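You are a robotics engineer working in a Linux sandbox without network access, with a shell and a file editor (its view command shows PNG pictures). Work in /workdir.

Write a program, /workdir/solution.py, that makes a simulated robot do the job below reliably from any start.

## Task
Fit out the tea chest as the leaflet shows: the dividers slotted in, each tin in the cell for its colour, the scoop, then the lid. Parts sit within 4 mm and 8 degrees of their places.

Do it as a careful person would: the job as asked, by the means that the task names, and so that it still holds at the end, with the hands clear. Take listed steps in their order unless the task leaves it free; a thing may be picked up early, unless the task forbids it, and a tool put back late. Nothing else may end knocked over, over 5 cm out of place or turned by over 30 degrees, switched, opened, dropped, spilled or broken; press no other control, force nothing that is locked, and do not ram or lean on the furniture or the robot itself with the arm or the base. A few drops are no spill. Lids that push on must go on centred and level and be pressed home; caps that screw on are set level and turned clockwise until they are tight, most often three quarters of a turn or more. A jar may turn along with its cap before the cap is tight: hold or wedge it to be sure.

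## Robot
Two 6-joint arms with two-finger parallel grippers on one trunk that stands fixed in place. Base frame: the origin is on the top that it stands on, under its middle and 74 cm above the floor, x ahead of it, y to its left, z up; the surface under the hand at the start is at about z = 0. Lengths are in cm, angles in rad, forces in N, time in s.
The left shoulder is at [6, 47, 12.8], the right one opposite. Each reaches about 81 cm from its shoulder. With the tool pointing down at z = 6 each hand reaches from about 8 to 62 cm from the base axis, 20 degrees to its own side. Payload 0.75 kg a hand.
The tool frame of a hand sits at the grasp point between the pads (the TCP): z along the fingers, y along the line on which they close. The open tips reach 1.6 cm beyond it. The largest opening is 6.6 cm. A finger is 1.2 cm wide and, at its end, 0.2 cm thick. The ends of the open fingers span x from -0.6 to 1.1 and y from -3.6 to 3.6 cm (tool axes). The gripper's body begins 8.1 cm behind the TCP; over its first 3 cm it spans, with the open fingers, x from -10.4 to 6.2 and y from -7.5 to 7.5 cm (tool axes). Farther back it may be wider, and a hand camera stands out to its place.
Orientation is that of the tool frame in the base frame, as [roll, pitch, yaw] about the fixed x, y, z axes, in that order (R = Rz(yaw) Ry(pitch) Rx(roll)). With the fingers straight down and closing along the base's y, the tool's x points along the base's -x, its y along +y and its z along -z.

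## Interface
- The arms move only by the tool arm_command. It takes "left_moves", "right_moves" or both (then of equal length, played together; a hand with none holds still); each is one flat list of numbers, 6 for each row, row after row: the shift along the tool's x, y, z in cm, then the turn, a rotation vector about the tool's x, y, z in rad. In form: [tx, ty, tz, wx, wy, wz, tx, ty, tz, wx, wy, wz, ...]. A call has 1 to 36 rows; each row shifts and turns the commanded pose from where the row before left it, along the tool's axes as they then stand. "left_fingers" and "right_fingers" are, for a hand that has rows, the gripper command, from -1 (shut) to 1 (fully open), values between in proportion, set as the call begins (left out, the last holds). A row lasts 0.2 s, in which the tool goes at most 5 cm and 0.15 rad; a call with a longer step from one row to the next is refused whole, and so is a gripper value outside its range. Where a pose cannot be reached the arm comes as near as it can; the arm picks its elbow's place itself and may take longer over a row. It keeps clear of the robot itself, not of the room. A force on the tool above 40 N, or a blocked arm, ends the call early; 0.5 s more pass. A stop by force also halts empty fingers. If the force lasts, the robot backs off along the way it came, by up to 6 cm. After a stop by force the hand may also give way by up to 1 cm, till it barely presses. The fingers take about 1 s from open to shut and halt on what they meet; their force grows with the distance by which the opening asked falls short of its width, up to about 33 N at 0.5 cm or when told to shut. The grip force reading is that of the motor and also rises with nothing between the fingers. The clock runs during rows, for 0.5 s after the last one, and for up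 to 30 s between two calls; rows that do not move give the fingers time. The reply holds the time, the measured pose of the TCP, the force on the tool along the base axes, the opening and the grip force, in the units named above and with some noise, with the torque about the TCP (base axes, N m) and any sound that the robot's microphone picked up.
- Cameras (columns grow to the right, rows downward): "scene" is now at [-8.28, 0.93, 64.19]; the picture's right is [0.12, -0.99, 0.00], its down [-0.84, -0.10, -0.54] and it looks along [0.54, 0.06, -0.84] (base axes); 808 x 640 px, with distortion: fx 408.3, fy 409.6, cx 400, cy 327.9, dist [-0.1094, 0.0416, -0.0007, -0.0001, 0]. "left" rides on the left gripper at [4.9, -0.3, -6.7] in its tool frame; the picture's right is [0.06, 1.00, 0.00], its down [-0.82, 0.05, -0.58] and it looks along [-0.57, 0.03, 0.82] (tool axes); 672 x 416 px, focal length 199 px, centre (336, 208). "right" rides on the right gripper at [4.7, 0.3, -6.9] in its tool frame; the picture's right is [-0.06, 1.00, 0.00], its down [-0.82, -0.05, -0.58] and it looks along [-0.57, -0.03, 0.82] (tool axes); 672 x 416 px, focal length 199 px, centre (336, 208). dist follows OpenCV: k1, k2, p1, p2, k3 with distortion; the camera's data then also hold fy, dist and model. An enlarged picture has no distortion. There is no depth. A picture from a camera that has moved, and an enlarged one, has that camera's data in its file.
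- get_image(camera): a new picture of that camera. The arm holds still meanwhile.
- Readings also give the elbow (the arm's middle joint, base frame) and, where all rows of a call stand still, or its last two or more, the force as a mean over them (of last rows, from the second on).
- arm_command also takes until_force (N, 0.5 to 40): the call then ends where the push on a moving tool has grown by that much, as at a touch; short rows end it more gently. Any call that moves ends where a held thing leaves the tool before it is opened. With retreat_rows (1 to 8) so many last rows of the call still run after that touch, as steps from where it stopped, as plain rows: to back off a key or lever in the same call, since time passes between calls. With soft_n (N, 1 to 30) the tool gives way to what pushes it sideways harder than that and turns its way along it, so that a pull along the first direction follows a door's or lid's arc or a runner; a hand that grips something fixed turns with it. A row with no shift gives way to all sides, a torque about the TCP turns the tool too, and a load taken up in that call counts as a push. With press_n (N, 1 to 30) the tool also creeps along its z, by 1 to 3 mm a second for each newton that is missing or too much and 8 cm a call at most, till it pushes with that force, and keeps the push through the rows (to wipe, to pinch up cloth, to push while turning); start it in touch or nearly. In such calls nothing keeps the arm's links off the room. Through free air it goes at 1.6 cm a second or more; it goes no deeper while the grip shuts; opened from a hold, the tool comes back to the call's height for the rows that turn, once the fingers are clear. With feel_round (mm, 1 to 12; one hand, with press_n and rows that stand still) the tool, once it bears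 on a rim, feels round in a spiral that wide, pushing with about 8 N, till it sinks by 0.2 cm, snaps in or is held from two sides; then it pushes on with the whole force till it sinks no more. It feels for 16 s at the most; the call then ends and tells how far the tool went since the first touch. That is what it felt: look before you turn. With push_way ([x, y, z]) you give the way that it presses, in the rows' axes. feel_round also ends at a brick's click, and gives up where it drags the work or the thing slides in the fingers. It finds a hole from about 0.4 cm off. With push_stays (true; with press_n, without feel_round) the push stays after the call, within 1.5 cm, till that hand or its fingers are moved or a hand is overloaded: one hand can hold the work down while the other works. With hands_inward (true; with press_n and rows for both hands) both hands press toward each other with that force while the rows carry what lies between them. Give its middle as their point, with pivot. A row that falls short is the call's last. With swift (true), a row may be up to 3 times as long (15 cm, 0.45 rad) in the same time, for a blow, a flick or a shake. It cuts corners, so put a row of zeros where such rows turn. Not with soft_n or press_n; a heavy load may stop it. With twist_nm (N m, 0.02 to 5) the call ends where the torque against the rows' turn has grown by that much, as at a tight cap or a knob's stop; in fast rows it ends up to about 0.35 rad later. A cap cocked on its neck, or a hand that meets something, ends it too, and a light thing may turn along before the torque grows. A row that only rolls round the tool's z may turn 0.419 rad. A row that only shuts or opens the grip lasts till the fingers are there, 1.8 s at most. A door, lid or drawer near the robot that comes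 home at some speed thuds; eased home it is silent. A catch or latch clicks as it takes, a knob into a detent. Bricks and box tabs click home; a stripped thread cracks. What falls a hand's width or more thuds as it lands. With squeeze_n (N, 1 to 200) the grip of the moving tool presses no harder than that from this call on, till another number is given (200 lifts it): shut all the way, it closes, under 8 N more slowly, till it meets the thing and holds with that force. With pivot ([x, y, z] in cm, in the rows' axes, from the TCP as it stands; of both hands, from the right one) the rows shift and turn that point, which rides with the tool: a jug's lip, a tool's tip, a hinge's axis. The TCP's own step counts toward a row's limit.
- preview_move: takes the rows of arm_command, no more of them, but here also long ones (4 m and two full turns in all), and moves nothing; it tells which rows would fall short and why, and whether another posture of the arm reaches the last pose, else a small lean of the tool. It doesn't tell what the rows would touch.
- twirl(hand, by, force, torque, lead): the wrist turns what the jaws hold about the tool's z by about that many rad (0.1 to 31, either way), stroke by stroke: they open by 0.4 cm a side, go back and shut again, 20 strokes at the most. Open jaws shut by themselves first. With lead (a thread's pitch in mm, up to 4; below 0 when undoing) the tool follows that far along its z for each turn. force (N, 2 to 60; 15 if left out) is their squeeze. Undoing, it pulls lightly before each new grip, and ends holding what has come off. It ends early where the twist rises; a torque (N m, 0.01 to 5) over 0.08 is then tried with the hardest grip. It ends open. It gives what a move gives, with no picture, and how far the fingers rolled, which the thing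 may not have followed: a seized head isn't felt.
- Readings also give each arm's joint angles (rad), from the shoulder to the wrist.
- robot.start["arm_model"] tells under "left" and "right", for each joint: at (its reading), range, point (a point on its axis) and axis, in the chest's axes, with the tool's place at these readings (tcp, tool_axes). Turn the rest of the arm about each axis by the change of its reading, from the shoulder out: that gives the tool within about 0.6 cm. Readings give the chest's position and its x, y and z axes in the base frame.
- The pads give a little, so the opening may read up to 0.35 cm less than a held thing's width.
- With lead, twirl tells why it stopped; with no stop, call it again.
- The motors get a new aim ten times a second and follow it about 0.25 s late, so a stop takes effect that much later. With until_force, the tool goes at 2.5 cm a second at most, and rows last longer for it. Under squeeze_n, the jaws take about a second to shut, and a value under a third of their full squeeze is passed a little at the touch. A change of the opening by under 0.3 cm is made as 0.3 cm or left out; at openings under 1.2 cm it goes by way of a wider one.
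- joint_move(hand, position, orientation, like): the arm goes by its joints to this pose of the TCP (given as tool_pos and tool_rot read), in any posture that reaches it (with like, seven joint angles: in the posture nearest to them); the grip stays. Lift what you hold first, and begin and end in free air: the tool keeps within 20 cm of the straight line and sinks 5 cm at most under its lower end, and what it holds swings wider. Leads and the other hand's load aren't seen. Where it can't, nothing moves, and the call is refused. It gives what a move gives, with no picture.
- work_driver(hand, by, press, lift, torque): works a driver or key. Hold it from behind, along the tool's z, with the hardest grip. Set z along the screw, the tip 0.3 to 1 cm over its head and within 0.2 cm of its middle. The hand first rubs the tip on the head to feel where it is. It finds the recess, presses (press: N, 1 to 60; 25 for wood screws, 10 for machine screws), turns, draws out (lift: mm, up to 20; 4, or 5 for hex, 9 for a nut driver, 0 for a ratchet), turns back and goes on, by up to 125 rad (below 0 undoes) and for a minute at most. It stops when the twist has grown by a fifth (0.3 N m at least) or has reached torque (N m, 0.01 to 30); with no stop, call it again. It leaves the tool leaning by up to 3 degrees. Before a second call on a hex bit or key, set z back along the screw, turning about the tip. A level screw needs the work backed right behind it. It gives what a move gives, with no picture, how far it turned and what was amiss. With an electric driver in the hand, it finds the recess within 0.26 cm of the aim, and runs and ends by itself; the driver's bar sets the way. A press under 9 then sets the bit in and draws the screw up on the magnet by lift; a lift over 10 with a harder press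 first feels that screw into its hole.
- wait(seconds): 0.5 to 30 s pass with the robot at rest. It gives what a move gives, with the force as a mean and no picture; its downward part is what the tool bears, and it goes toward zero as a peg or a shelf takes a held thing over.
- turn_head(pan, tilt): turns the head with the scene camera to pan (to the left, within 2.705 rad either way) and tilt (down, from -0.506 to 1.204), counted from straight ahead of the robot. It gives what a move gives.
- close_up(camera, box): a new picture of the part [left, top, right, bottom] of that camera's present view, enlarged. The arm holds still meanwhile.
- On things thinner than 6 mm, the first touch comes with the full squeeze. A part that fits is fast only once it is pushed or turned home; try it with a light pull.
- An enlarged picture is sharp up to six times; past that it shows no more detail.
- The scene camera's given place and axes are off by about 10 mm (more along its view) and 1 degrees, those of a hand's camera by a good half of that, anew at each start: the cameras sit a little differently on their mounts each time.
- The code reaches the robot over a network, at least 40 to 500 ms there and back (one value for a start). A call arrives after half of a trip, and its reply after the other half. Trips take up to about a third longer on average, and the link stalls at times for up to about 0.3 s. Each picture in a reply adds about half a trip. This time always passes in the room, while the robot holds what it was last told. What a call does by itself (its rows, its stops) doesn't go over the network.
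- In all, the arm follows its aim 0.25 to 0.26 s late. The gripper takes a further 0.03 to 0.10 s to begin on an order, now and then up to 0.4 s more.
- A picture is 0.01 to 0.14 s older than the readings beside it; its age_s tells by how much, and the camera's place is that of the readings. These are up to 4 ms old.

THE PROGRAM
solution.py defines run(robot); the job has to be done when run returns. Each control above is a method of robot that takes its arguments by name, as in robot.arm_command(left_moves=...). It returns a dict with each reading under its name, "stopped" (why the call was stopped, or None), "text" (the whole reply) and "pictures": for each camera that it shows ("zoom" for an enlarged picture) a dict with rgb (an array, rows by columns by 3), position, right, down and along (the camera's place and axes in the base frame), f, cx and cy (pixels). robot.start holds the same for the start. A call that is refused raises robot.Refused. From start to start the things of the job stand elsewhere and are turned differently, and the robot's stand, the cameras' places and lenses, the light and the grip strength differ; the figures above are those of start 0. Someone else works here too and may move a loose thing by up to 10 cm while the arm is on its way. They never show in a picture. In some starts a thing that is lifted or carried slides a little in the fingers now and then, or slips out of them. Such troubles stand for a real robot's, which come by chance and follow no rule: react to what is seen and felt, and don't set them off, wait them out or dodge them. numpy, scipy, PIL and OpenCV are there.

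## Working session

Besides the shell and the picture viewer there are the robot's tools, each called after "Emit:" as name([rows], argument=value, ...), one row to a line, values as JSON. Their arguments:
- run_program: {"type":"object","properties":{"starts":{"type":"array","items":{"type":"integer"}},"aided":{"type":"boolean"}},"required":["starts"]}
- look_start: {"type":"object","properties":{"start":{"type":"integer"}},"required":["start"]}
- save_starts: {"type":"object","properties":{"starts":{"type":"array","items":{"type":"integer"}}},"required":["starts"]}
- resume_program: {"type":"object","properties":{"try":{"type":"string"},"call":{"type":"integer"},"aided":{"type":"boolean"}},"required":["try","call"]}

Start 0 reads:
time_s: 0.0
left_tool_pos: [29.47, 29.83, 30.06]
left_tool_rot: [3.13, -0.016, 3.142]
left_wrist_force: [-0.5, -0.3, 0.0]
left_moment: [-0.03, 0.0, -0.03]
left_finger_gap: 6.6
left_grasp_force: 0.1
left_joint angles: [0.632, -0.187, 0.0, 1.534, 0.0, 1.815, 0.632]
left_elbow: [6.22, 46.81, 43.41]
right_tool_pos: [39.43, -46.99, 20.18]
right_tool_rot: [-3.142, -0.021, -3.136]
right_wrist_force: [-0.1, 0.1, -1.1]
right_moment: [0.0, -0.03, 0.02]
right_finger_gap: 6.6
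right_grasp_force: 0.1
right_joint angles: [0.0, -0.065, 0.0, 1.735, 0.0, 1.492, -0.005]
right_elbow: [10.0, -47.0, 43.11]
chest position: [0.01, 0.01, 12.81]
chest axes: [[1.0, 0.0, 0.0], [0.0, 1.0, 0.0], [0.0, 0.0, 1.0]]
head pan, tilt: [0.119, 1.002]
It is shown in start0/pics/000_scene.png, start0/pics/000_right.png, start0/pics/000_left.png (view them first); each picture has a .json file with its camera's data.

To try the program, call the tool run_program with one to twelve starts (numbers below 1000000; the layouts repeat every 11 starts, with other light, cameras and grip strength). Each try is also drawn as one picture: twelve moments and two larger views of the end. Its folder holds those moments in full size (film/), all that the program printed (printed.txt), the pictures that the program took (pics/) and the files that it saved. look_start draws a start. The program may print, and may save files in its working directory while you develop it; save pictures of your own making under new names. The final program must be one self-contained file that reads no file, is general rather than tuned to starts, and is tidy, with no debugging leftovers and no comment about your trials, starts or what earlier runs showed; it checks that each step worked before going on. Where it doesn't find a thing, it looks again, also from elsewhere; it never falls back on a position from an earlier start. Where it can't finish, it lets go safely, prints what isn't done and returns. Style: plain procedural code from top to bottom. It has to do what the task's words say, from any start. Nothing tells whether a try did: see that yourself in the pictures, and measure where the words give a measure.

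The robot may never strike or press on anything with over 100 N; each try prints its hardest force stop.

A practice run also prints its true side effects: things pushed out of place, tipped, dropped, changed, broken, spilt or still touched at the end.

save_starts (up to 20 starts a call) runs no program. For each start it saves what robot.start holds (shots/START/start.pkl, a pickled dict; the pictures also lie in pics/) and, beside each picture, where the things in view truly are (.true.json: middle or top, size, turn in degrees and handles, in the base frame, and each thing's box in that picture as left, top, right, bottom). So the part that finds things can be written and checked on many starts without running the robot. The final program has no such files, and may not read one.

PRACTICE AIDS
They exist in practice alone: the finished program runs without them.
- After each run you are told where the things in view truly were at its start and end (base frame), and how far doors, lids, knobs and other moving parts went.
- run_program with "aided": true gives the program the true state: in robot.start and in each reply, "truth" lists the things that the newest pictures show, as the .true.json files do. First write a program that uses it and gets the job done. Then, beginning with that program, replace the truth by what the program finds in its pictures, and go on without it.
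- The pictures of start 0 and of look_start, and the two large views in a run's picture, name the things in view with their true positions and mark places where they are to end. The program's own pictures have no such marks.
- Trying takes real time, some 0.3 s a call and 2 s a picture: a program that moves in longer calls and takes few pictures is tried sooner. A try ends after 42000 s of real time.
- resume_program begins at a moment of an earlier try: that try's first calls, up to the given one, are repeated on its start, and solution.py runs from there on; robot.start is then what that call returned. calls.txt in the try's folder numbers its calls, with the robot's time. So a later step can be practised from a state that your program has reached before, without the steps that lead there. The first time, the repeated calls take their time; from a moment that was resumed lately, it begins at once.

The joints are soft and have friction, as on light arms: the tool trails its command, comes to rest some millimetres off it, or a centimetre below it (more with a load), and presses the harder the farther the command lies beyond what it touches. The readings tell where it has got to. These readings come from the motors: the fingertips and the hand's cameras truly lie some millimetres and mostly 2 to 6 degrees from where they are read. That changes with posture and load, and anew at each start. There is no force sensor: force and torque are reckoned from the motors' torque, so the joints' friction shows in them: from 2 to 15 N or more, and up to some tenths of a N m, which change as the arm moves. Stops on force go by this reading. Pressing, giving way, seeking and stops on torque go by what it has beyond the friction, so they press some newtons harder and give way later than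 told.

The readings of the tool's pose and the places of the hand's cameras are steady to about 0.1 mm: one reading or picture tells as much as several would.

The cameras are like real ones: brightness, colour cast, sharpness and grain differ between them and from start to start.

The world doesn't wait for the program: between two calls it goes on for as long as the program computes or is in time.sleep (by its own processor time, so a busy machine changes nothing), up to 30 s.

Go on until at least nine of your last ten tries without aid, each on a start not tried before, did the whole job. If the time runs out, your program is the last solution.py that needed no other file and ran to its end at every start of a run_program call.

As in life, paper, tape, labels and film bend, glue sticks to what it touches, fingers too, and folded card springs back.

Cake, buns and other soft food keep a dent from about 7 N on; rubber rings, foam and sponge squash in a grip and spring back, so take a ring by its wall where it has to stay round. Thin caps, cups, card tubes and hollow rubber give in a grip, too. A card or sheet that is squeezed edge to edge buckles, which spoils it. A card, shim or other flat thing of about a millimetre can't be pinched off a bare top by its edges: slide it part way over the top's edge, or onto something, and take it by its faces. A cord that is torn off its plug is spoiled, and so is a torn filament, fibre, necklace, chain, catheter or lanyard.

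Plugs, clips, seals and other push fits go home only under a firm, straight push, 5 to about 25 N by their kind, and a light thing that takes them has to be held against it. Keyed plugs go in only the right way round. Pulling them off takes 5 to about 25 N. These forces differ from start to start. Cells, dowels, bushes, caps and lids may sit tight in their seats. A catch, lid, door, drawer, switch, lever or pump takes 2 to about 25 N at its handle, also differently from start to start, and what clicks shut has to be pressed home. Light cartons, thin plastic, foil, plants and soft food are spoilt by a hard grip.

```bash
cd /workdir; ls -laR . | head -50; cat start0/pics/*.json; nproc; python3 -V; python3 -c "import cv2, scipy, numpy; print(cv2.__version__, scipy.__version__, numpy.__version__)"
```

```text
.:
total 16
drwxr-xr-x  4 agent agent 4096 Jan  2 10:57 .
drwxr-xr-x 22 root  root  4096 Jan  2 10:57 ..
drwxr-xr-x  2 agent agent 4096 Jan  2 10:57 pics
drwxr-xr-x  3 agent agent 4096 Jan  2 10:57 start0

./pics:
total 8
drwxr-xr-x 2 agent agent 4096 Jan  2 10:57 .
drwxr-xr-x 4 agent agent 4096 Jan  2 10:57 ..

./start0:
total 12
drwxr-xr-x 3 agent agent 4096 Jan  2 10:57 .
drwxr-xr-x 4 agent agent 4096 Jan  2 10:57 ..
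drwxr-xr-x 2 agent agent 4096 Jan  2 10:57 pics

./start0/pics:
total 1356
drwxr-xr-x 2 agent agent   4096 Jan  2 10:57 .
drwxr-xr-x 3 agent agent   4096 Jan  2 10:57 ..
-rw-r--r-- 1 agent agent    192 Jan  1  1970 000_left.json
-rw-r--r-- 1 agent agent 368989 Jan  1  1970 000_left.png
-rw-r--r-- 1 agent agent    197 Jan  1  1970 000_right.json
-rw-r--r-- 1 agent agent 301703 Jan  1  1970 000_right.png
-rw-r--r-- 1 agent agent    269 Jan  1  1970 000_scene.json
-rw-r--r-- 1 agent agent 689233 Jan  1  1970 000_scene.png
{"position": [24.54, 29.4, 36.89], "right": [-0.0608, 0.998, 0.0142], "down": [0.8261, 0.0424, 0.5618], "along": [0.5602, 0.0458, -0.8272], "f": 199.3, "cx": 336.0, "cy": 208.0, "age_s": 0.04}{"position": [34.9, -46.76, 27.06], "right": [0.0524, 0.9986, -0.0012], "down": [0.8293, -0.0429, 0.5571], "along": [0.5562, -0.0301, -0.8304], "f": 199.3, "cx": 336.0, "cy": 208.0, "age_s": 0.045}{"position": [-8.28, 0.93, 64.19], "right": [0.1188, -0.9929, 0.0], "down": [-0.8364, -0.1, -0.539], "along": [0.5352, 0.064, -0.8423], "f": 408.3, "cx": 400.0, "cy": 327.9, "fy": 409.6, "dist": [-0.1094, 0.0416, -0.0007, -0.0001, 0], "model": "radial", "age_s": 0.048}2
Python 3.13.15
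4.12.0 1.16.1 2.3.5
```

View /workdir/start0/pics/000_scene.png

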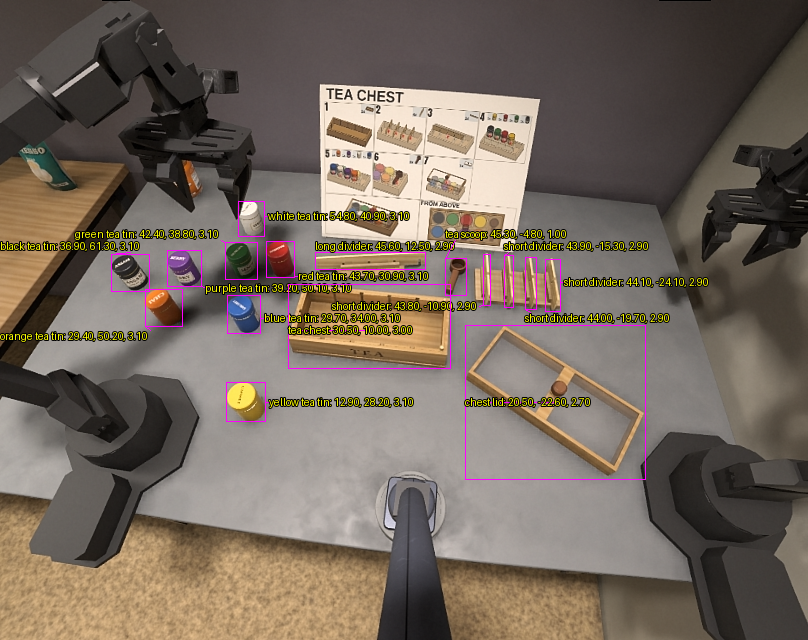

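View /workdir/start0/pics/000_right.png

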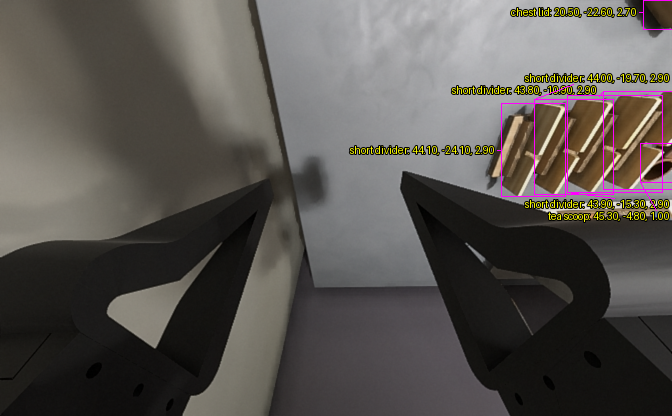

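View /workdir/start0/pics/000_left.png

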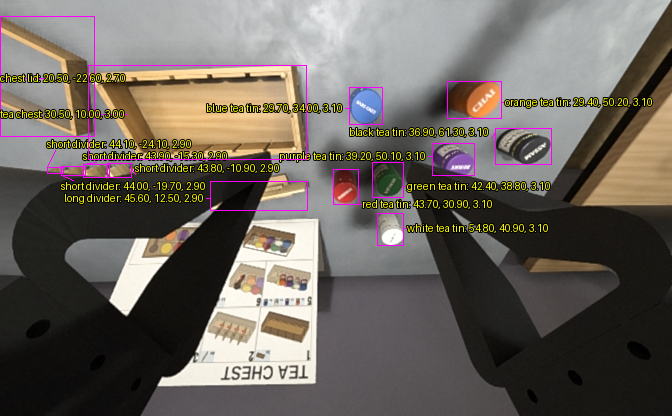

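Emit:
save_starts(starts=[0,1,2,3,4,5,6,7,8,9,10,11,12,13,14,15,16,17,18,19])

```text
shots/0: start.pkl, pics/000_scene.true.json, pics/000_right.true.json, pics/000_left.true.json
shots/1: start.pkl, pics/000_scene.true.json, pics/000_right.true.json, pics/000_left.true.json
shots/2: start.pkl, pics/000_scene.true.json, pics/000_right.true.json, pics/000_left.true.json
shots/3: start.pkl, pics/000_scene.true.json, pics/000_right.true.json, pics/000_left.true.json
shots/4: start.pkl, pics/000_scene.true.json, pics/000_right.true.json, pics/000_left.true.json
shots/5: start.pkl, pics/000_scene.true.json, pics/000_right.true.json, pics/000_left.true.json
shots/6: start.pkl, pics/000_scene.true.json, pics/000_right.true.json, pics/000_left.true.json
shots/7: start.pkl, pics/000_scene.true.json, pics/000_right.true.json, pics/000_left.true.json
shots/8: start.pkl, pics/000_scene.true.json, pics/000_right.true.json, pics/000_left.true.json
shots/9: start.pkl, pics/000_scene.true.json, pics/000_right.true.json, pics/000_left.true.json
shots/10: start.pkl, pics/000_scene.true.json, pics/000_right.true.json, pics/000_left.true.json
shots/11: start.pkl, pics/000_scene.true.json, pics/000_right.true.json, pics/000_left.true.json
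shots/12: start.pkl, pics/000_scene.true.json, pics/000_right.true.json, pics/000_left.true.json
shots/13: start.pkl, pics/000_scene.true.json, pics/000_right.true.json, pics/000_left.true.json
shots/14: start.pkl, pics/000_scene.true.json, pics/000_right.true.json, pics/000_left.true.json
shots/15: start.pkl, pics/000_scene.true.json, pics/000_right.true.json, pics/000_left.true.json
shots/16: start.pkl, pics/000_scene.true.json, pics/000_right.true.json, pics/000_left.true.json
shots/17: start.pkl, pics/000_scene.true.json, pics/000_right.true.json, pics/000_left.true.json
shots/18: start.pkl, pics/000_scene.true.json, pics/000_right.true.json, pics/000_left.true.json
shots/19: start.pkl, pics/000_scene.true.json, pics/000_right.true.json, pics/000_left.true.json
```

Emit:
look_start(start=1)

```text
time_s: 0.0
left_tool_pos: [27.9, 7.62, 27.1]
left_tool_rot: [3.121, -0.012, 3.136]
left_wrist_force: [-0.4, 0.2, 1.0]
left_moment: [-0.02, 0.01, 0.02]
left_finger_gap: 6.6
left_grasp_force: 0.1
left_joint angles: [1.063, 0.386, 0.0, 0.888, 0.002, 1.89, 1.058]
left_elbow: [14.19, 32.28, 38.3]
right_tool_pos: [32.31, -13.95, 22.07]
right_tool_rot: [-3.124, -0.014, -3.134]
right_wrist_force: [0.6, -0.3, 0.3]
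right_moment: [0.02, 0.01, 0.01]
right_finger_gap: 6.6
right_grasp_force: 0.1
right_joint angles: [0.899, 0.232, 0.0, 1.29, 0.002, 1.641, 0.89]
right_elbow: [13.89, -37.1, 40.61]
chest position: [0.02, -0.01, 12.82]
chest axes: [[1.0, -0.0002, 0.0], [0.0002, 1.0, 0.0], [0.0, 0.0, 1.0]]
head pan, tilt: [-0.051, 0.995]
pictures: runs/002_start1/pics/000_scene.png, runs/002_start1/pics/000_right.png, runs/002_start1/pics/000_left.png
```

```bash
cd /workdir; ls -R shots/0; cat shots/0/pics/000_scene.true.json; python3 -c "
import pickle
s=pickle.load(open('shots/0/start.pkl','rb'))
for k,v in s.items():
    if k=='pictures':
        for c,p in v.items(): print(c,{a:(b if a!='rgb' else b.shape) for a,b in p.items()})
    else: print(k,repr(v))
"
```

```text
shots/0:
pics
start.pkl

shots/0/pics:
000_left.json
000_left.png
000_left.true.json
000_right.json
000_right.png
000_right.true.json
000_scene.json
000_scene.png
000_scene.true.json
{"time_s": 0.0, "things": [{"name": "short divider", "centre": [43.8, -10.9, 2.9], "size": [10.7, 0.4, 3.4], "yaw": 2.0, "tilt": 0, "foot_top_z": [1.2, 4.6], "box": [483, 254, 490, 305]}, {"name": "short divider", "centre": [43.9, -15.3, 2.9], "size": [10.7, 0.4, 3.4], "yaw": 2.0, "tilt": 0, "foot_top_z": [1.2, 4.6], "box": [504, 255, 513, 307]}, {"name": "short divider", "centre": [44.0, -19.7, 2.9], "size": [10.7, 0.4, 3.4], "yaw": 2.0, "tilt": 0, "foot_top_z": [1.2, 4.6], "box": [525, 257, 536, 309]}, {"name": "short divider", "centre": [44.1, -24.1, 2.9], "size": [10.7, 0.4, 3.4], "yaw": 2.0, "tilt": 0, "foot_top_z": [1.2, 4.6], "box": [545, 259, 560, 311]}, {"name": "long divider", "centre": [45.6, 12.5, 2.9], "size": [21.9, 0.4, 3.4], "yaw": -79.0, "tilt": 0, "foot_top_z": [1.2, 4.6], "box": [315, 252, 425, 269]}, {"name": "black tea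 tin", "centre": [36.9, 61.3, 3.1], "size": [4.5, 4.5, 6.2], "yaw": -42.0, "tilt": 0, "foot_top_z": [0.0, 6.2], "box": [111, 254, 149, 291]}, {"name": "green tea tin", "centre": [42.4, 38.8, 3.1], "size": [4.5, 4.5, 6.2], "yaw": -24.0, "tilt": 0, "foot_top_z": [0.0, 6.2], "box": [225, 242, 257, 279]}, {"name": "red tea tin", "centre": [43.7, 30.9, 3.1], "size": [4.5, 4.5, 6.2], "yaw": 131.0, "tilt": 0, "foot_top_z": [0.0, 6.2], "box": [266, 241, 294, 277]}, {"name": "yellow tea tin", "centre": [12.9, 28.2, 3.1], "size": [4.5, 4.5, 6.2], "yaw": -177.0, "tilt": 0, "foot_top_z": [0.0, 6.2], "box": [226, 382, 265, 421]}, {"name": "blue tea tin", "centre": [29.7, 34.0, 3.1], "size": [4.5, 4.5, 6.2], "yaw": 61.0, "tilt": 0, "foot_top_z": [0.0, 6.2], "box": [227, 295, 260, 333]}, {"name": "white tea tin", "centre": [54.8, 40.9, 3.1], "size": [4.5, 4.5, 6.2], "yaw": -14.0, "tilt": 0, "foot_top_z": [0.0, 6.2], "box": [238, 201, 264, 236]}, {"name": "purple tea tin", "centre": [39.2, 50.1, 3.1], "size": [4.5, 4.5, 6.2], "yaw": -91.0, "tilt": 0, "foot_top_z": [0.0, 6.2], "box": [167, 250, 201, 286]}, {"name": "orange tea tin", "centre": [29.4, 50.2, 3.1], "size": [4.5, 4.5, 6.2], "yaw": 143.0, "tilt": 0, "foot_top_z": [0.0, 6.2], "box": [145, 289, 182, 326]}, {"name": "tea scoop", "centre": [45.3, -4.8, 1.0], "size": [3.4, 8.7, 2.0], "yaw": -103.0, "tilt": 0, "foot_top_z": [0.0, 2.0], "box": [445, 258, 466, 295]}, {"name": "chest lid", "centre": [20.5, -22.6, 2.7], "size": [27.6, 12.0, 5.4], "yaw": -122.0, "tilt": 0, "foot_top_z": [0.0, 5.4], "box": [465, 325, 645, 479]}, {"name": "tea chest", "centre": [30.5, 10.0, 3.0], "size": [27.8, 12.2, 5.9], "yaw": -90.0, "tilt": 0, "foot_top_z": [0.0, 5.9], "box": [288, 284, 450, 368]}]}stopped None
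text 'time_s: 0.0\nleft_tool_pos: [29.47, 29.83, 30.06]\nleft_tool_rot: [3.13, -0.016, 3.142]\nleft_wrist_force: [-0.5, -0.3, 0.0]\nleft_moment: [-0.03, 0.0, -0.03]\nleft_finger_gap: 6.6\nleft_grasp_force: 0.1\nleft_joint angles: [0.632, -0.187, 0.0, 1.534, 0.0, 1.815, 0.632]\nleft_elbow: [6.22, 46.81, 43.41]\nright_tool_pos: [39.43, -46.99, 20.18]\nright_tool_rot: [-3.142, -0.021, -3.136]\nright_wrist_force: [-0.1, 0.1, -1.1]\nright_moment: [0.0, -0.03, 0.02]\nright_finger_gap: 6.6\nright_grasp_force: 0.1\nright_joint angles: [0.0, -0.065, 0.0, 1.735, 0.0, 1.492, -0.005]\nright_elbow: [10.0, -47.0, 43.11]\nchest position: [0.01, 0.01, 12.81]\nchest axes: [[1.0, 0.0, 0.0], [0.0, 1.0, 0.0], [0.0, 0.0, 1.0]]\nhead pan, tilt: [0.119, 1.002]'
time_s 0.0
left_tool_pos [29.47, 29.83, 30.06]
left_tool_rot [3.13, -0.016, 3.142]
left_wrist_force [-0.5, -0.3, 0.0]
left_moment [-0.03, 0.0, -0.03]
left_finger_gap 6.6
left_grasp_force 0.1
left_joint angles [0.632, -0.187, 0.0, 1.534, 0.0, 1.815, 0.632]
left_elbow [6.22, 46.81, 43.41]
right_tool_pos [39.43, -46.99, 20.18]
right_tool_rot [-3.142, -0.021, -3.136]
right_wrist_force [-0.1, 0.1, -1.1]
right_moment [0.0, -0.03, 0.02]
right_finger_gap 6.6
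right_grasp_force 0.1
right_joint angles [0.0, -0.065, 0.0, 1.735, 0.0, 1.492, -0.005]
right_elbow [10.0, -47.0, 43.11]
chest position [0.01, 0.01, 12.81]
chest axes [[1.0, 0.0, 0.0], [0.0, 1.0, 0.0], [0.0, 0.0, 1.0]]
head pan, tilt [0.119, 1.002]
scene {'position': array([-8.28,  0.93, 64.19]), 'right': array([ 0.1188, -0.9929,  0.    ]), 'down': array([-0.8364, -0.1   , -0.539 ]), 'along': array([ 0.5352,  0.064 , -0.8423]), 'f': 408.3, 'cx': 400.0, 'cy': 327.9, 'fy': 409.6, 'dist': array([-1.094e-01,  4.160e-02, -7.000e-04, -1.000e-04,  0.000e+00]), 'model': 'radial', 'age_s': 0.048, 'rgb': (640, 808, 3)}
right {'position': array([ 34.9 , -46.76,  27.06]), 'right': array([ 0.0524,  0.9986, -0.0012]), 'down': array([ 0.8293, -0.0429,  0.5571]), 'along': array([ 0.5562, -0.0301, -0.8304]), 'f': 199.3, 'cx': 336.0, 'cy': 208.0, 'age_s': 0.045, 'rgb': (416, 672, 3)}
left {'position': array([24.54, 29.4 , 36.89]), 'right': array([-0.0608,  0.998 ,  0.0142]), 'down': array([0.8261, 0.0424, 0.5618]), 'along': array([ 0.5602,  0.0458, -0.8272]), 'f': 199.3, 'cx': 336.0, 'cy': 208.0, 'age_s': 0.04, 'rgb': (416, 672, 3)}
arm_model {'left': {'at': [0.63251, -0.18762, 0.0, 1.53484, -0.0007, 1.81532, 0.63129], 'range': [[-3.05433, 3.05433], [-1.81514, 1.22173], [0.0, 0.0], [0.03491, 3.10669], [-3.05433, 3.05433], [-1.8326, 2.19911], [-3.05433, 3.05433]], 'point': [[6.0, 47.0, -4.8], [6.0, 47.0, 0.0], [6.0, 47.0, 0.0], [6.21, 46.85, 30.59], [21.94, 35.32, 35.02], [29.8, 29.55, 37.24], [29.63, 29.69, 26.77]], 'axis': [[0.0, 0.0, -1.0], [0.5912, 0.8065, 0.0], [0.0, 0.0, 0.0], [0.5912, 0.8065, 0.0], [-0.7864, 0.5765, -0.2217], [0.5911, 0.8066, 0.0006], [0.0165, -0.0129, 0.9998]], 'slides': [False, False, False, False, False, False, False], 'tcp': [29.48, 29.81, 17.27], 'tool_axes': [[-0.9999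, 0.0002, 0.0157], [0.0004, 0.9999, 0.0129], [-0.0157, 0.0129, -0.9998]]}, 'right': {'at': [0.00087, -0.06458, 0.0, 1.73468, -0.00035, 1.49295, -0.00576], 'range': [[-3.05433, 3.05433], [-1.81514, 1.22173], [0.0, 0.0], [0.03491, 3.10669], [-3.05433, 3.05433], [-1.8326, 2.19911], [-3.05433, 3.05433]], 'point': [[6.0, -47.0, -4.8], [6.0, -47.0, 0.0], [6.0, -47.0, 0.0], [10.0, -47.0, 30.33], [29.91, -46.98, 28.34], [39.86, -46.97, 27.35], [39.63, -46.98, 16.88]], 'axis': [[0.0, 0.0, 1.0], [-0.0008, 1.0, 0.0], [0.0, 0.0, 0.0], [-0.0008, 1.0, 0.0], [0.9951, 0.0008, -0.0992], [-0.0008, 1.0, -0.0004], [-0.0216, -0.0004, -0.9998]], 'slides': [False, False, False, False, False, False, False], 'tcp': [39.43, -46.98, 7.38], 'tool_axes': [[-0.9998, -0.0058, 0.0208], [-0.0058, 1.0, -0.0002], [-0.0208, -0.0004, -0.9998]]}}
```

View /workdir/runs/002_start1/pics/000_scene.png

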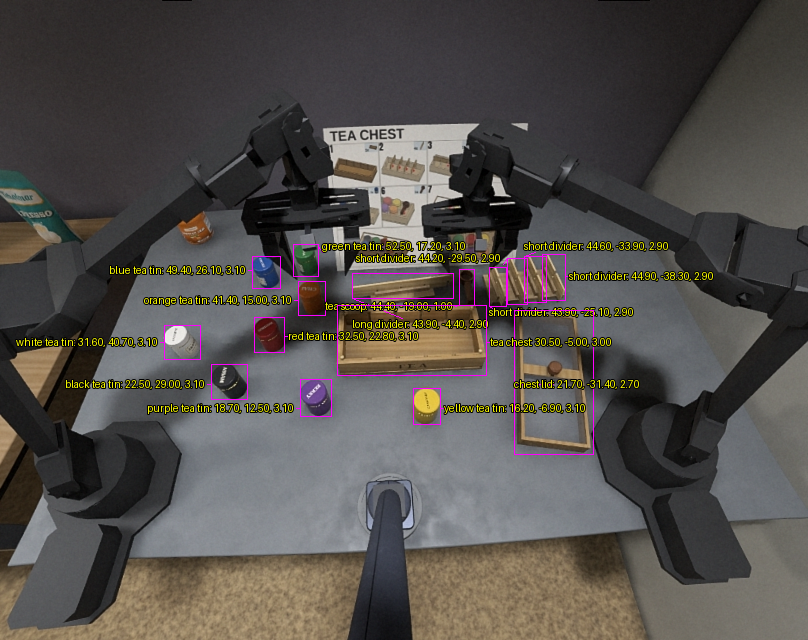

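```bash
cd /workdir; python3 -c "
import json,pickle
for s in range(20):
    st=pickle.load(open(f'shots/{s}/start.pkl','rb'))
    T={}
    for c in ['scene','left','right']:
        for t in json.load(open(f'shots/{s}/pics/000_{c}.true.json'))['things']:
            T[(t['name'],tuple(t['centre']))]=t
    print('START',s,st['left_tool_pos'],st['right_tool_pos'],st['head pan, tilt'],st['pictures']['scene']['position'], st['chest position'])
    if s<13:
      for k,t in T.items(): print('   ',t['name'],t['centre'],t['size'],t['yaw'],t['tilt'],t['foot_top_z'])
"
python3 -c "
from PIL import Image
for n,ss in enumerate([[0,1,2,3],[4,5,6,7],[8,9,10,11]]):
    M=Image.new('RGB',(1616,1280))
    for i,s in enumerate(ss):
        M.paste(Image.open(f'/workdir/shots/{s}/pics/000_scene.png'),(i%2*808,i//2*640))
    M.save(f'/workdir/pics/m{n}.png')
"
```

```text
START 0 [29.47, 29.83, 30.06] [39.43, -46.99, 20.18] [0.119, 1.002] [-8.28  0.93 64.19] [0.01, 0.01, 12.81]
    short divider [43.8, -10.9, 2.9] [10.7, 0.4, 3.4] 2.0 0 [1.2, 4.6]
    short divider [43.9, -15.3, 2.9] [10.7, 0.4, 3.4] 2.0 0 [1.2, 4.6]
    short divider [44.0, -19.7, 2.9] [10.7, 0.4, 3.4] 2.0 0 [1.2, 4.6]
    short divider [44.1, -24.1, 2.9] [10.7, 0.4, 3.4] 2.0 0 [1.2, 4.6]
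    long divider [45.6, 12.5, 2.9] [21.9, 0.4, 3.4] -79.0 0 [1.2, 4.6]
    black tea tin [36.9, 61.3, 3.1] [4.5, 4.5, 6.2] -42.0 0 [0.0, 6.2]
    green tea tin [42.4, 38.8, 3.1] [4.5, 4.5, 6.2] -24.0 0 [0.0, 6.2]
    red tea tin [43.7, 30.9, 3.1] [4.5, 4.5, 6.2] 131.0 0 [0.0, 6.2]
    yellow tea tin [12.9, 28.2, 3.1] [4.5, 4.5, 6.2] -177.0 0 [0.0, 6.2]
    blue tea tin [29.7, 34.0, 3.1] [4.5, 4.5, 6.2] 61.0 0 [0.0, 6.2]
    white tea tin [54.8, 40.9, 3.1] [4.5, 4.5, 6.2] -14.0 0 [0.0, 6.2]
    purple tea tin [39.2, 50.1, 3.1] [4.5, 4.5, 6.2] -91.0 0 [0.0, 6.2]
    orange tea tin [29.4, 50.2, 3.1] [4.5, 4.5, 6.2] 143.0 0 [0.0, 6.2]
    tea scoop [45.3, -4.8, 1.0] [3.4, 8.7, 2.0] -103.0 0 [0.0, 2.0]
    chest lid [20.5, -22.6, 2.7] [27.6, 12.0, 5.4] -122.0 0 [0.0, 5.4]
    tea chest [30.5, 10.0, 3.0] [27.8, 12.2, 5.9] -90.0 0 [0.0, 5.9]
START 1 [27.9, 7.62, 27.1] [32.31, -13.95, 22.07] [-0.051, 0.995] [-8.18 -0.4  64.25] [0.02, -0.01, 12.82]
    short divider [43.9, -25.1, 2.9] [10.7, 0.4, 3.4] 5.0 0 [1.2, 4.6]
    short divider [44.2, -29.5, 2.9] [10.7, 0.4, 3.4] 5.0 0 [1.2, 4.6]
    short divider [44.6, -33.9, 2.9] [10.7, 0.4, 3.4] 5.0 0 [1.2, 4.6]
    short divider [44.9, -38.3, 2.9] [10.7, 0.4, 3.4] 5.0 0 [1.2, 4.6]
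    long divider [43.9, -4.4, 2.9] [21.9, 0.4, 3.4] -84.0 0 [1.2, 4.6]
    black tea tin [22.5, 29.0, 3.1] [4.5, 4.5, 6.2] 178.0 0 [0.0, 6.2]
    green tea tin [52.5, 17.2, 3.1] [4.5, 4.5, 6.2] -175.0 0 [0.0, 6.2]
    red tea tin [32.5, 22.8, 3.1] [4.5, 4.5, 6.2] 126.0 0 [0.0, 6.2]
    yellow tea tin [16.2, -6.9, 3.1] [4.5, 4.5, 6.2] 7.0 0 [0.0, 6.2]
    blue tea tin [49.4, 26.1, 3.1] [4.5, 4.5, 6.2] -155.0 0 [0.0, 6.2]
    white tea tin [31.6, 40.7, 3.1] [4.5, 4.5, 6.2] 4.0 0 [0.0, 6.2]
    purple tea tin [18.7, 12.5, 3.1] [4.5, 4.5, 6.2] 138.0 0 [0.0, 6.2]
    orange tea tin [41.4, 15.0, 3.1] [4.5, 4.5, 6.2] 81.0 0 [0.0, 6.2]
    tea scoop [44.4, -19.0, 1.0] [3.4, 8.7, 2.0] -90.0 0 [0.0, 2.0]
    chest lid [21.7, -31.4, 2.7] [27.6, 12.0, 5.4] 168.0 0 [0.0, 5.4]
    tea chest [30.5, -5.0, 3.0] [27.8, 12.2, 5.9] -90.0 0 [0.0, 5.9]
START 2 [31.37, 16.17, 22.07] [33.69, -9.84, 21.95] [-0.183, 1.101] [-9.14 -1.27 63.46] [-0.01, 0.01, 12.8]
    short divider [43.9, -23.0, 2.9] [10.7, 0.4, 3.4] 2.0 0 [1.2, 4.6]
    short divider [44.1, -27.4, 2.9] [10.7, 0.4, 3.4] 2.0 0 [1.2, 4.6]
    short divider [44.3, -31.8, 2.9] [10.7, 0.4, 3.4] 2.0 0 [1.2, 4.6]
    short divider [44.4, -36.2, 2.9] [10.7, 0.4, 3.4] 2.0 0 [1.2, 4.6]
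    long divider [40.7, 3.4, 2.9] [21.9, 0.4, 3.4] -91.0 0 [1.2, 4.6]
    black tea tin [29.8, 28.9, 3.1] [4.5, 4.5, 6.2] 162.0 0 [0.0, 6.2]
    green tea tin [9.2, 24.1, 3.1] [4.5, 4.5, 6.2] 23.0 0 [0.0, 6.2]
    red tea tin [56.7, 31.1, 3.1] [4.5, 4.5, 6.2] 34.0 0 [0.0, 6.2]
    yellow tea tin [30.0, 20.2, 3.1] [4.5, 4.5, 6.2] -144.0 0 [0.0, 6.2]
    blue tea tin [16.3, 3.0, 3.1] [4.5, 4.5, 6.2] -38.0 0 [0.0, 6.2]
    white tea tin [16.2, 14.8, 3.1] [4.5, 4.5, 6.2] -43.0 0 [0.0, 6.2]
    purple tea tin [42.4, 27.9, 3.1] [4.5, 4.5, 6.2] -16.0 0 [0.0, 6.2]
    orange tea tin [53.5, 41.2, 3.1] [4.5, 4.5, 6.2] -69.0 0 [0.0, 6.2]
    tea scoop [43.9, -13.9, 1.0] [3.4, 8.7, 2.0] -83.0 0 [0.0, 2.0]
    chest lid [24.1, -37.7, 2.7] [27.6, 12.0, 5.4] 120.0 0 [0.0, 5.4]
    tea chest [30.5, 0.0, 3.0] [27.8, 12.2, 5.9] -90.0 0 [0.0, 5.9]
START 3 [33.19, 12.14, 24.26] [32.29, -14.04, 22.11] [-0.166, 1.054] [-8.74 -1.21 63.79] [-0.01, -0.0, 12.82]
    short divider [47.9, -24.7, 2.9] [10.7, 0.4, 3.4] -31.0 0 [1.2, 4.6]
    short divider [45.7, -28.5, 2.9] [10.7, 0.4, 3.4] -31.0 0 [1.2, 4.6]
    short divider [43.4, -32.2, 2.9] [10.7, 0.4, 3.4] -31.0 0 [1.2, 4.6]
    short divider [41.1, -36.0, 2.9] [10.7, 0.4, 3.4] -31.0 0 [1.2, 4.6]
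    long divider [44.3, -2.5, 2.9] [21.9, 0.4, 3.4] -110.0 0 [1.2, 4.6]
    black tea tin [41.0, 33.8, 3.1] [4.5, 4.5, 6.2] -142.0 0 [0.0, 6.2]
    green tea tin [20.3, 33.1, 3.1] [4.5, 4.5, 6.2] -126.0 0 [0.0, 6.2]
    red tea tin [28.6, 36.2, 3.1] [4.5, 4.5, 6.2] 77.0 0 [0.0, 6.2]
    yellow tea tin [10.1, 19.6, 3.1] [4.5, 4.5, 6.2] 44.0 0 [0.0, 6.2]
    blue tea tin [24.6, 15.2, 3.1] [4.5, 4.5, 6.2] -36.0 0 [0.0, 6.2]
    white tea tin [35.2, 23.4, 3.1] [4.5, 4.5, 6.2] -37.0 0 [0.0, 6.2]
    purple tea tin [36.9, 14.9, 3.1] [4.5, 4.5, 6.2] 13.0 0 [0.0, 6.2]
    orange tea tin [10.3, 7.4, 3.1] [4.5, 4.5, 6.2] 148.0 0 [0.0, 6.2]
    tea scoop [16.6, -9.4, 1.0] [3.4, 8.7, 2.0] -152.0 0 [0.0, 2.0]
    chest lid [24.9, -38.5, 2.7] [27.6, 12.0, 5.4] -73.0 0 [0.0, 5.4]
    tea chest [30.5, -5.0, 3.0] [27.8, 12.2, 5.9] -90.0 0 [0.0, 5.9]
START 4 [30.77, 34.66, 32.72] [34.92, -3.07, 21.9] [0.152, 0.927] [-7.79  1.25 64.8 ] [0.01, -0.0, 12.81]
    short divider [44.5, -9.8, 2.9] [10.7, 0.4, 3.4] 2.0 0 [1.2, 4.6]
    short divider [44.6, -14.2, 2.9] [10.7, 0.4, 3.4] 2.0 0 [1.2, 4.6]
    short divider [44.8, -18.6, 2.9] [10.7, 0.4, 3.4] 2.0 0 [1.2, 4.6]
    short divider [44.9, -23.0, 2.9] [10.7, 0.4, 3.4] 2.0 0 [1.2, 4.6]
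    long divider [45.2, 5.0, 2.9] [21.9, 0.4, 3.4] -103.0 0 [1.2, 4.6]
    black tea tin [45.8, 48.1, 3.1] [4.5, 4.5, 6.2] 53.0 0 [0.0, 6.2]
    green tea tin [42.2, 33.8, 3.1] [4.5, 4.5, 6.2] 172.0 0 [0.0, 6.2]
    red tea tin [20.1, 29.6, 3.1] [4.5, 4.5, 6.2] -162.0 0 [0.0, 6.2]
    yellow tea tin [10.5, 15.9, 3.1] [4.5, 4.5, 6.2] -111.0 0 [0.0, 6.2]
    blue tea tin [25.3, 42.3, 3.1] [4.5, 4.5, 6.2] -167.0 0 [0.0, 6.2]
    white tea tin [56.2, 40.6, 3.1] [4.5, 4.5, 6.2] -136.0 0 [0.0, 6.2]
    purple tea tin [36.2, 56.2, 3.1] [4.5, 4.5, 6.2] 127.0 0 [0.0, 6.2]
    orange tea tin [32.7, 34.3, 3.1] [4.5, 4.5, 6.2] 109.0 0 [0.0, 6.2]
    tea scoop [43.9, -36.0, 1.0] [3.4, 8.7, 2.0] -139.0 0 [0.0, 2.0]
    chest lid [26.2, -20.6, 2.7] [27.6, 12.0, 5.4] -108.0 0 [0.0, 5.4]
    tea chest [30.5, 10.0, 3.0] [27.8, 12.2, 5.9] -90.0 0 [0.0, 5.9]
START 5 [36.2, 27.72, 26.3] [28.67, -1.45, 21.9] [0.126, 0.944] [-7.89  1.03 64.65] [0.02, 0.0, 12.8]
    short divider [41.4, -13.3, 2.9] [10.7, 0.4, 3.4] 22.0 0 [1.2, 4.6]
    short divider [43.0, -17.4, 2.9] [10.7, 0.4, 3.4] 22.0 0 [1.2, 4.6]
    short divider [44.7, -21.5, 2.9] [10.7, 0.4, 3.4] 22.0 0 [1.2, 4.6]
    short divider [46.3, -25.5, 2.9] [10.7, 0.4, 3.4] 22.0 0 [1.2, 4.6]
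    long divider [44.5, 12.1, 2.9] [21.9, 0.4, 3.4] -102.0 0 [1.2, 4.6]
    black tea tin [28.9, 51.0, 3.1] [4.5, 4.5, 6.2] 69.0 0 [0.0, 6.2]
    green tea tin [52.2, 41.2, 3.1] [4.5, 4.5, 6.2] 28.0 0 [0.0, 6.2]
    red tea tin [45.9, 29.5, 3.1] [4.5, 4.5, 6.2] 122.0 0 [0.0, 6.2]
    yellow tea tin [38.2, 29.8, 3.1] [4.5, 4.5, 6.2] -77.0 0 [0.0, 6.2]
    blue tea tin [11.2, 15.7, 3.1] [4.5, 4.5, 6.2] -139.0 0 [0.0, 6.2]
    white tea tin [29.3, 35.9, 3.1] [4.5, 4.5, 6.2] -55.0 0 [0.0, 6.2]
    purple tea tin [21.2, 50.0, 3.1] [4.5, 4.5, 6.2] -98.0 0 [0.0, 6.2]
    orange tea tin [44.3, 41.7, 3.1] [4.5, 4.5, 6.2] 83.0 0 [0.0, 6.2]
    tea scoop [43.6, -3.2, 1.0] [3.4, 8.7, 2.0] -93.0 0 [0.0, 2.0]
    chest lid [19.7, -22.3, 2.7] [27.6, 12.0, 5.4] 81.0 0 [0.0, 5.4]
    tea chest [30.5, 10.0, 3.0] [27.8, 12.2, 5.9] -90.0 0 [0.0, 5.9]
START 6 [33.96, 24.39, 25.85] [34.71, -5.16, 21.9] [0.213, 0.935] [-7.93  1.75 64.73] [0.01, 0.01, 12.79]
    short divider [43.7, -23.5, 2.9] [10.7, 0.4, 3.4] 7.0 0 [1.2, 4.6]
    short divider [44.2, -27.9, 2.9] [10.7, 0.4, 3.4] 7.0 0 [1.2, 4.6]
    short divider [44.7, -32.3, 2.9] [10.7, 0.4, 3.4] 7.0 0 [1.2, 4.6]
    short divider [45.2, -36.7, 2.9] [10.7, 0.4, 3.4] 7.0 0 [1.2, 4.6]
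    long divider [46.0, 1.6, 2.9] [21.9, 0.4, 3.4] -83.0 0 [1.2, 4.6]
    black tea tin [30.7, 35.8, 3.1] [4.5, 4.5, 6.2] -98.0 0 [0.0, 6.2]
    green tea tin [20.3, 36.4, 3.1] [4.5, 4.5, 6.2] -31.0 0 [0.0, 6.2]
    red tea tin [32.2, 25.3, 3.1] [4.5, 4.5, 6.2] 126.0 0 [0.0, 6.2]
    yellow tea tin [58.5, 21.6, 3.1] [4.5, 4.5, 6.2] 169.0 0 [0.0, 6.2]
    blue tea tin [43.4, 27.0, 3.1] [4.5, 4.5, 6.2] 85.0 0 [0.0, 6.2]
    white tea tin [45.8, 19.0, 3.1] [4.5, 4.5, 6.2] -131.0 0 [0.0, 6.2]
    purple tea tin [18.0, 8.8, 3.1] [4.5, 4.5, 6.2] -180.0 0 [0.0, 6.2]
    orange tea tin [41.3, 45.5, 3.1] [4.5, 4.5, 6.2] -65.0 0 [0.0, 6.2]
    tea scoop [45.2, -14.1, 1.0] [3.4, 8.7, 2.0] -82.0 0 [0.0, 2.0]
    chest lid [22.6, -24.4, 2.7] [27.6, 12.0, 5.4] 1.0 0 [0.0, 5.4]
    tea chest [30.5, 0.0, 3.0] [27.8, 12.2, 5.9] -90.0 0 [0.0, 5.9]
START 7 [30.04, 18.83, 27.08] [27.98, -6.23, 24.41] [-0.119, 1.04] [-8.54 -0.88 63.81] [0.0, 0.0, 12.8]
    short divider [45.4, -19.9, 2.9] [10.7, 0.4, 3.4] -7.0 0 [1.2, 4.6]
    short divider [44.9, -24.2, 2.9] [10.7, 0.4, 3.4] -7.0 0 [1.2, 4.6]
    short divider [44.3, -28.6, 2.9] [10.7, 0.4, 3.4] -7.0 0 [1.2, 4.6]
    short divider [43.7, -32.9, 2.9] [10.7, 0.4, 3.4] -7.0 0 [1.2, 4.6]
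    long divider [46.4, 0.9, 2.9] [21.9, 0.4, 3.4] -79.0 0 [1.2, 4.6]
    black tea tin [50.6, 31.5, 3.1] [4.5, 4.5, 6.2] -126.0 0 [0.0, 6.2]
    green tea tin [13.2, 30.6, 3.1] [4.5, 4.5, 6.2] 23.0 0 [0.0, 6.2]
    red tea tin [32.7, 21.6, 3.1] [4.5, 4.5, 6.2] 5.0 0 [0.0, 6.2]
    yellow tea tin [17.0, -2.8, 3.1] [4.5, 4.5, 6.2] 126.0 0 [0.0, 6.2]
    blue tea tin [38.9, 32.7, 3.1] [4.5, 4.5, 6.2] 141.0 0 [0.0, 6.2]
    white tea tin [6.6, 10.7, 3.1] [4.5, 4.5, 6.2] 36.0 0 [0.0, 6.2]
    purple tea tin [26.1, 23.2, 3.1] [4.5, 4.5, 6.2] 170.0 0 [0.0, 6.2]
    orange tea tin [40.9, 43.9, 3.1] [4.5, 4.5, 6.2] 119.0 0 [0.0, 6.2]
    tea scoop [44.4, -14.0, 1.0] [3.4, 8.7, 2.0] -90.0 0 [0.0, 2.0]
    chest lid [25.7, -34.9, 2.7] [27.6, 12.0, 5.4] -67.0 0 [0.0, 5.4]
    tea chest [30.5, 0.0, 3.0] [27.8, 12.2, 5.9] -90.0 0 [0.0, 5.9]
START 8 [30.11, 18.66, 25.36] [33.02, -12.03, 21.97] [0.08, 1.141] [-9.37  0.54 63.19] [0.0, -0.01, 12.8]
    short divider [42.5, -28.9, 2.9] [10.7, 0.4, 3.4] -14.0 0 [1.2, 4.6]
    short divider [41.4, -33.2, 2.9] [10.7, 0.4, 3.4] -14.0 0 [1.2, 4.6]
    short divider [40.4, -37.5, 2.9] [10.7, 0.4, 3.4] -14.0 0 [1.2, 4.6]
    short divider [39.4, -41.7, 2.9] [10.7, 0.4, 3.4] -14.0 0 [1.2, 4.6]
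    long divider [42.4, -2.2, 2.9] [21.9, 0.4, 3.4] -98.0 0 [1.2, 4.6]
    black tea tin [48.7, 24.3, 3.1] [4.5, 4.5, 6.2] 62.0 0 [0.0, 6.2]
    green tea tin [26.5, 41.5, 3.1] [4.5, 4.5, 6.2] -97.0 0 [0.0, 6.2]
    red tea tin [11.0, 7.0, 3.1] [4.5, 4.5, 6.2] -66.0 0 [0.0, 6.2]
    yellow tea tin [35.5, 17.3, 3.1] [4.5, 4.5, 6.2] 39.0 0 [0.0, 6.2]
    blue tea tin [6.2, 28.4, 3.1] [4.5, 4.5, 6.2] -76.0 0 [0.0, 6.2]
    white tea tin [37.0, 27.9, 3.1] [4.5, 4.5, 6.2] 166.0 0 [0.0, 6.2]
    purple tea tin [23.0, 19.2, 3.1] [4.5, 4.5, 6.2] 75.0 0 [0.0, 6.2]
    orange tea tin [10.0, 21.1, 3.1] [4.5, 4.5, 6.2] -175.0 0 [0.0, 6.2]
    tea scoop [38.0, -19.6, 1.0] [3.4, 8.7, 2.0] -107.0 0 [0.0, 2.0]
    chest lid [17.9, -27.7, 2.7] [27.6, 12.0, 5.4] -1.0 0 [0.0, 5.4]
    tea chest [25.5, -5.0, 3.0] [27.8, 12.2, 5.9] -90.0 0 [0.0, 5.9]
START 9 [36.25, 20.83, 22.13] [32.6, -13.23, 22.04] [0.072, 1.014] [-8.34  0.55 64.09] [-0.0, -0.01, 12.82]
    short divider [41.6, -22.6, 2.9] [10.7, 0.4, 3.4] -1.0 0 [1.2, 4.6]
    short divider [41.5, -27.0, 2.9] [10.7, 0.4, 3.4] -1.0 0 [1.2, 4.6]
    short divider [41.4, -31.4, 2.9] [10.7, 0.4, 3.4] -1.0 0 [1.2, 4.6]
    short divider [41.4, -35.8, 2.9] [10.7, 0.4, 3.4] -1.0 0 [1.2, 4.6]
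    long divider [46.5, 2.8, 2.9] [21.9, 0.4, 3.4] -65.0 0 [1.2, 4.6]
    black tea tin [35.2, 39.9, 3.1] [4.5, 4.5, 6.2] 53.0 0 [0.0, 6.2]
    green tea tin [20.3, 26.2, 3.1] [4.5, 4.5, 6.2] -113.0 0 [0.0, 6.2]
    red tea tin [42.8, 29.9, 3.1] [4.5, 4.5, 6.2] -86.0 0 [0.0, 6.2]
    yellow tea tin [31.0, 31.7, 3.1] [4.5, 4.5, 6.2] 136.0 0 [0.0, 6.2]
    blue tea tin [48.5, 17.3, 3.1] [4.5, 4.5, 6.2] -178.0 0 [0.0, 6.2]
    white tea tin [50.9, 25.1, 3.1] [4.5, 4.5, 6.2] 23.0 0 [0.0, 6.2]
    purple tea tin [27.3, 47.8, 3.1] [4.5, 4.5, 6.2] -48.0 0 [0.0, 6.2]
    orange tea tin [11.1, 31.4, 3.1] [4.5, 4.5, 6.2] 126.0 0 [0.0, 6.2]
    tea scoop [45.8, -14.8, 1.0] [3.4, 8.7, 2.0] -95.0 0 [0.0, 2.0]
    chest lid [17.7, -25.1, 2.7] [27.6, 12.0, 5.4] 170.0 0 [0.0, 5.4]
    tea chest [30.5, 0.0, 3.0] [27.8, 12.2, 5.9] -90.0 0 [0.0, 5.9]
START 10 [35.16, 22.54, 22.15] [34.96, -4.15, 21.93] [0.099, 0.988] [-8.17  0.78 64.3 ] [0.0, 0.01, 12.8]
    short divider [44.0, -25.2, 2.9] [10.7, 0.4, 3.4] -19.0 0 [1.2, 4.6]
    short divider [42.5, -29.4, 2.9] [10.7, 0.4, 3.4] -19.0 0 [1.2, 4.6]
    short divider [41.1, -33.5, 2.9] [10.7, 0.4, 3.4] -19.0 0 [1.2, 4.6]
    short divider [39.7, -37.7, 2.9] [10.7, 0.4, 3.4] -19.0 0 [1.2, 4.6]
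    long divider [46.0, 5.8, 2.9] [21.9, 0.4, 3.4] -99.0 0 [1.2, 4.6]
    black tea tin [27.0, 21.1, 3.1] [4.5, 4.5, 6.2] 26.0 0 [0.0, 6.2]
    green tea tin [23.1, 44.0, 3.1] [4.5, 4.5, 6.2] -73.0 0 [0.0, 6.2]
    red tea tin [11.9, 4.3, 3.1] [4.5, 4.5, 6.2] -117.0 0 [0.0, 6.2]
    yellow tea tin [40.3, 23.6, 3.1] [4.5, 4.5, 6.2] -58.0 0 [0.0, 6.2]
    blue tea tin [50.5, 29.8, 3.1] [4.5, 4.5, 6.2] -85.0 0 [0.0, 6.2]
    white tea tin [20.7, 32.8, 3.1] [4.5, 4.5, 6.2] 88.0 0 [0.0, 6.2]
    purple tea tin [58.9, 30.1, 3.1] [4.5, 4.5, 6.2] -150.0 0 [0.0, 6.2]
    orange tea tin [37.8, 40.3, 3.1] [4.5, 4.5, 6.2] -60.0 0 [0.0, 6.2]
    tea scoop [45.4, -10.8, 1.0] [3.4, 8.7, 2.0] -93.0 0 [0.0, 2.0]
    chest lid [18.7, -27.1, 2.7] [27.6, 12.0, 5.4] 0.0 0 [0.0, 5.4]
    tea chest [30.5, 0.0, 3.0] [27.8, 12.2, 5.9] -90.0 0 [0.0, 5.9]
START 11 [37.97, 45.83, 26.94] [39.43, -46.98, 20.19] [0.12, 1.005] [-8.32  0.93 64.16] [0.02, -0.0, 12.8]
    short divider [43.8, -10.9, 2.9] [10.7, 0.4, 3.4] 2.0 0 [1.2, 4.6]
    short divider [43.9, -15.3, 2.9] [10.7, 0.4, 3.4] 2.0 0 [1.2, 4.6]
    short divider [44.0, -19.7, 2.9] [10.7, 0.4, 3.4] 2.0 0 [1.2, 4.6]
    short divider [44.1, -24.1, 2.9] [10.7, 0.4, 3.4] 2.0 0 [1.2, 4.6]
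    long divider [45.6, 12.5, 2.9] [21.9, 0.4, 3.4] -79.0 0 [1.2, 4.6]
    black tea tin [36.9, 61.3, 3.1] [4.5, 4.5, 6.2] -42.0 0 [0.0, 6.2]
    green tea tin [42.4, 38.8, 3.1] [4.5, 4.5, 6.2] -24.0 0 [0.0, 6.2]
    red tea tin [43.7, 30.9, 3.1] [4.5, 4.5, 6.2] 131.0 0 [0.0, 6.2]
    yellow tea tin [12.9, 28.2, 3.1] [4.5, 4.5, 6.2] -177.0 0 [0.0, 6.2]
    blue tea tin [29.7, 34.0, 3.1] [4.5, 4.5, 6.2] 61.0 0 [0.0, 6.2]
    white tea tin [54.8, 40.9, 3.1] [4.5, 4.5, 6.2] -14.0 0 [0.0, 6.2]
    purple tea tin [39.2, 50.1, 3.1] [4.5, 4.5, 6.2] -91.0 0 [0.0, 6.2]
    orange tea tin [29.4, 50.2, 3.1] [4.5, 4.5, 6.2] 143.0 0 [0.0, 6.2]
    tea scoop [45.3, -4.8, 1.0] [3.4, 8.7, 2.0] -103.0 0 [0.0, 2.0]
    chest lid [20.5, -22.6, 2.7] [27.6, 12.0, 5.4] -122.0 0 [0.0, 5.4]
    divider stand [44.0, -17.5, 1.2] [17.0, 8.0, 2.4] -88.0 0 [0.0, 2.4]
START 12 [33.06, 12.39, 22.0] [31.83, -15.04, 25.62] [-0.052, 1.127] [-9.25 -0.35 63.27] [-0.01, 0.0, 12.81]
    short divider [43.9, -25.1, 2.9] [10.7, 0.4, 3.4] 5.0 0 [1.2, 4.6]
    short divider [44.2, -29.5, 2.9] [10.7, 0.4, 3.4] 5.0 0 [1.2, 4.6]
    short divider [44.6, -33.9, 2.9] [10.7, 0.4, 3.4] 5.0 0 [1.2, 4.6]
    short divider [44.9, -38.3, 2.9] [10.7, 0.4, 3.4] 5.0 0 [1.2, 4.6]
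    long divider [43.9, -4.4, 2.9] [21.9, 0.4, 3.4] -84.0 0 [1.2, 4.6]
    black tea tin [22.5, 29.0, 3.1] [4.5, 4.5, 6.2] 178.0 0 [0.0, 6.2]
    green tea tin [52.5, 17.2, 3.1] [4.5, 4.5, 6.2] -175.0 0 [0.0, 6.2]
    red tea tin [32.5, 22.8, 3.1] [4.5, 4.5, 6.2] 126.0 0 [0.0, 6.2]
    yellow tea tin [16.2, -6.9, 3.1] [4.5, 4.5, 6.2] 7.0 0 [0.0, 6.2]
    blue tea tin [49.4, 26.1, 3.1] [4.5, 4.5, 6.2] -155.0 0 [0.0, 6.2]
    white tea tin [31.6, 40.7, 3.1] [4.5, 4.5, 6.2] 4.0 0 [0.0, 6.2]
    purple tea tin [18.7, 12.5, 3.1] [4.5, 4.5, 6.2] 138.0 0 [0.0, 6.2]
    orange tea tin [41.4, 15.0, 3.1] [4.5, 4.5, 6.2] 81.0 0 [0.0, 6.2]
    tea scoop [44.4, -19.0, 1.0] [3.4, 8.7, 2.0] -90.0 0 [0.0, 2.0]
    chest lid [21.7, -31.4, 2.7] [27.6, 12.0, 5.4] 168.0 0 [0.0, 5.4]
    tea chest [30.5, -5.0, 3.0] [27.8, 12.2, 5.9] -90.0 0 [0.0, 5.9]
START 13 [31.35, 16.27, 25.7] [33.35, -11.27, 25.47] [-0.171, 1.0] [-8.33 -1.33 64.21] [0.01, 0.01, 12.82]
START 14 [33.07, 12.48, 24.73] [26.46, -11.36, 27.87] [-0.145, 1.04] [-8.61 -1.07 63.9 ] [0.0, 0.01, 12.81]
START 15 [36.42, 36.71, 28.89] [28.5, -2.33, 21.94] [0.18, 1.061] [-8.81  1.31 63.74] [0.01, 0.01, 12.8]
START 16 [30.99, 28.26, 33.49] [28.35, -4.65, 25.4] [0.201, 1.108] [-9.21  1.38 63.41] [0.02, -0.0, 12.8]
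START 17 [27.63, 22.22, 30.72] [34.0, -8.88, 24.0] [0.147, 1.038] [-8.6   1.09 63.91] [-0.0, 0.01, 12.8]
START 18 [29.64, 19.52, 29.74] [34.22, -7.73, 21.94] [-0.086, 1.098] [-9.01 -0.6  63.49] [0.01, 0.01, 12.79]
START 19 [35.4, 22.22, 22.09] [34.31, -7.27, 21.9] [0.038, 1.093] [-8.95  0.27 63.52] [-0.0, 0.0, 12.79]
```

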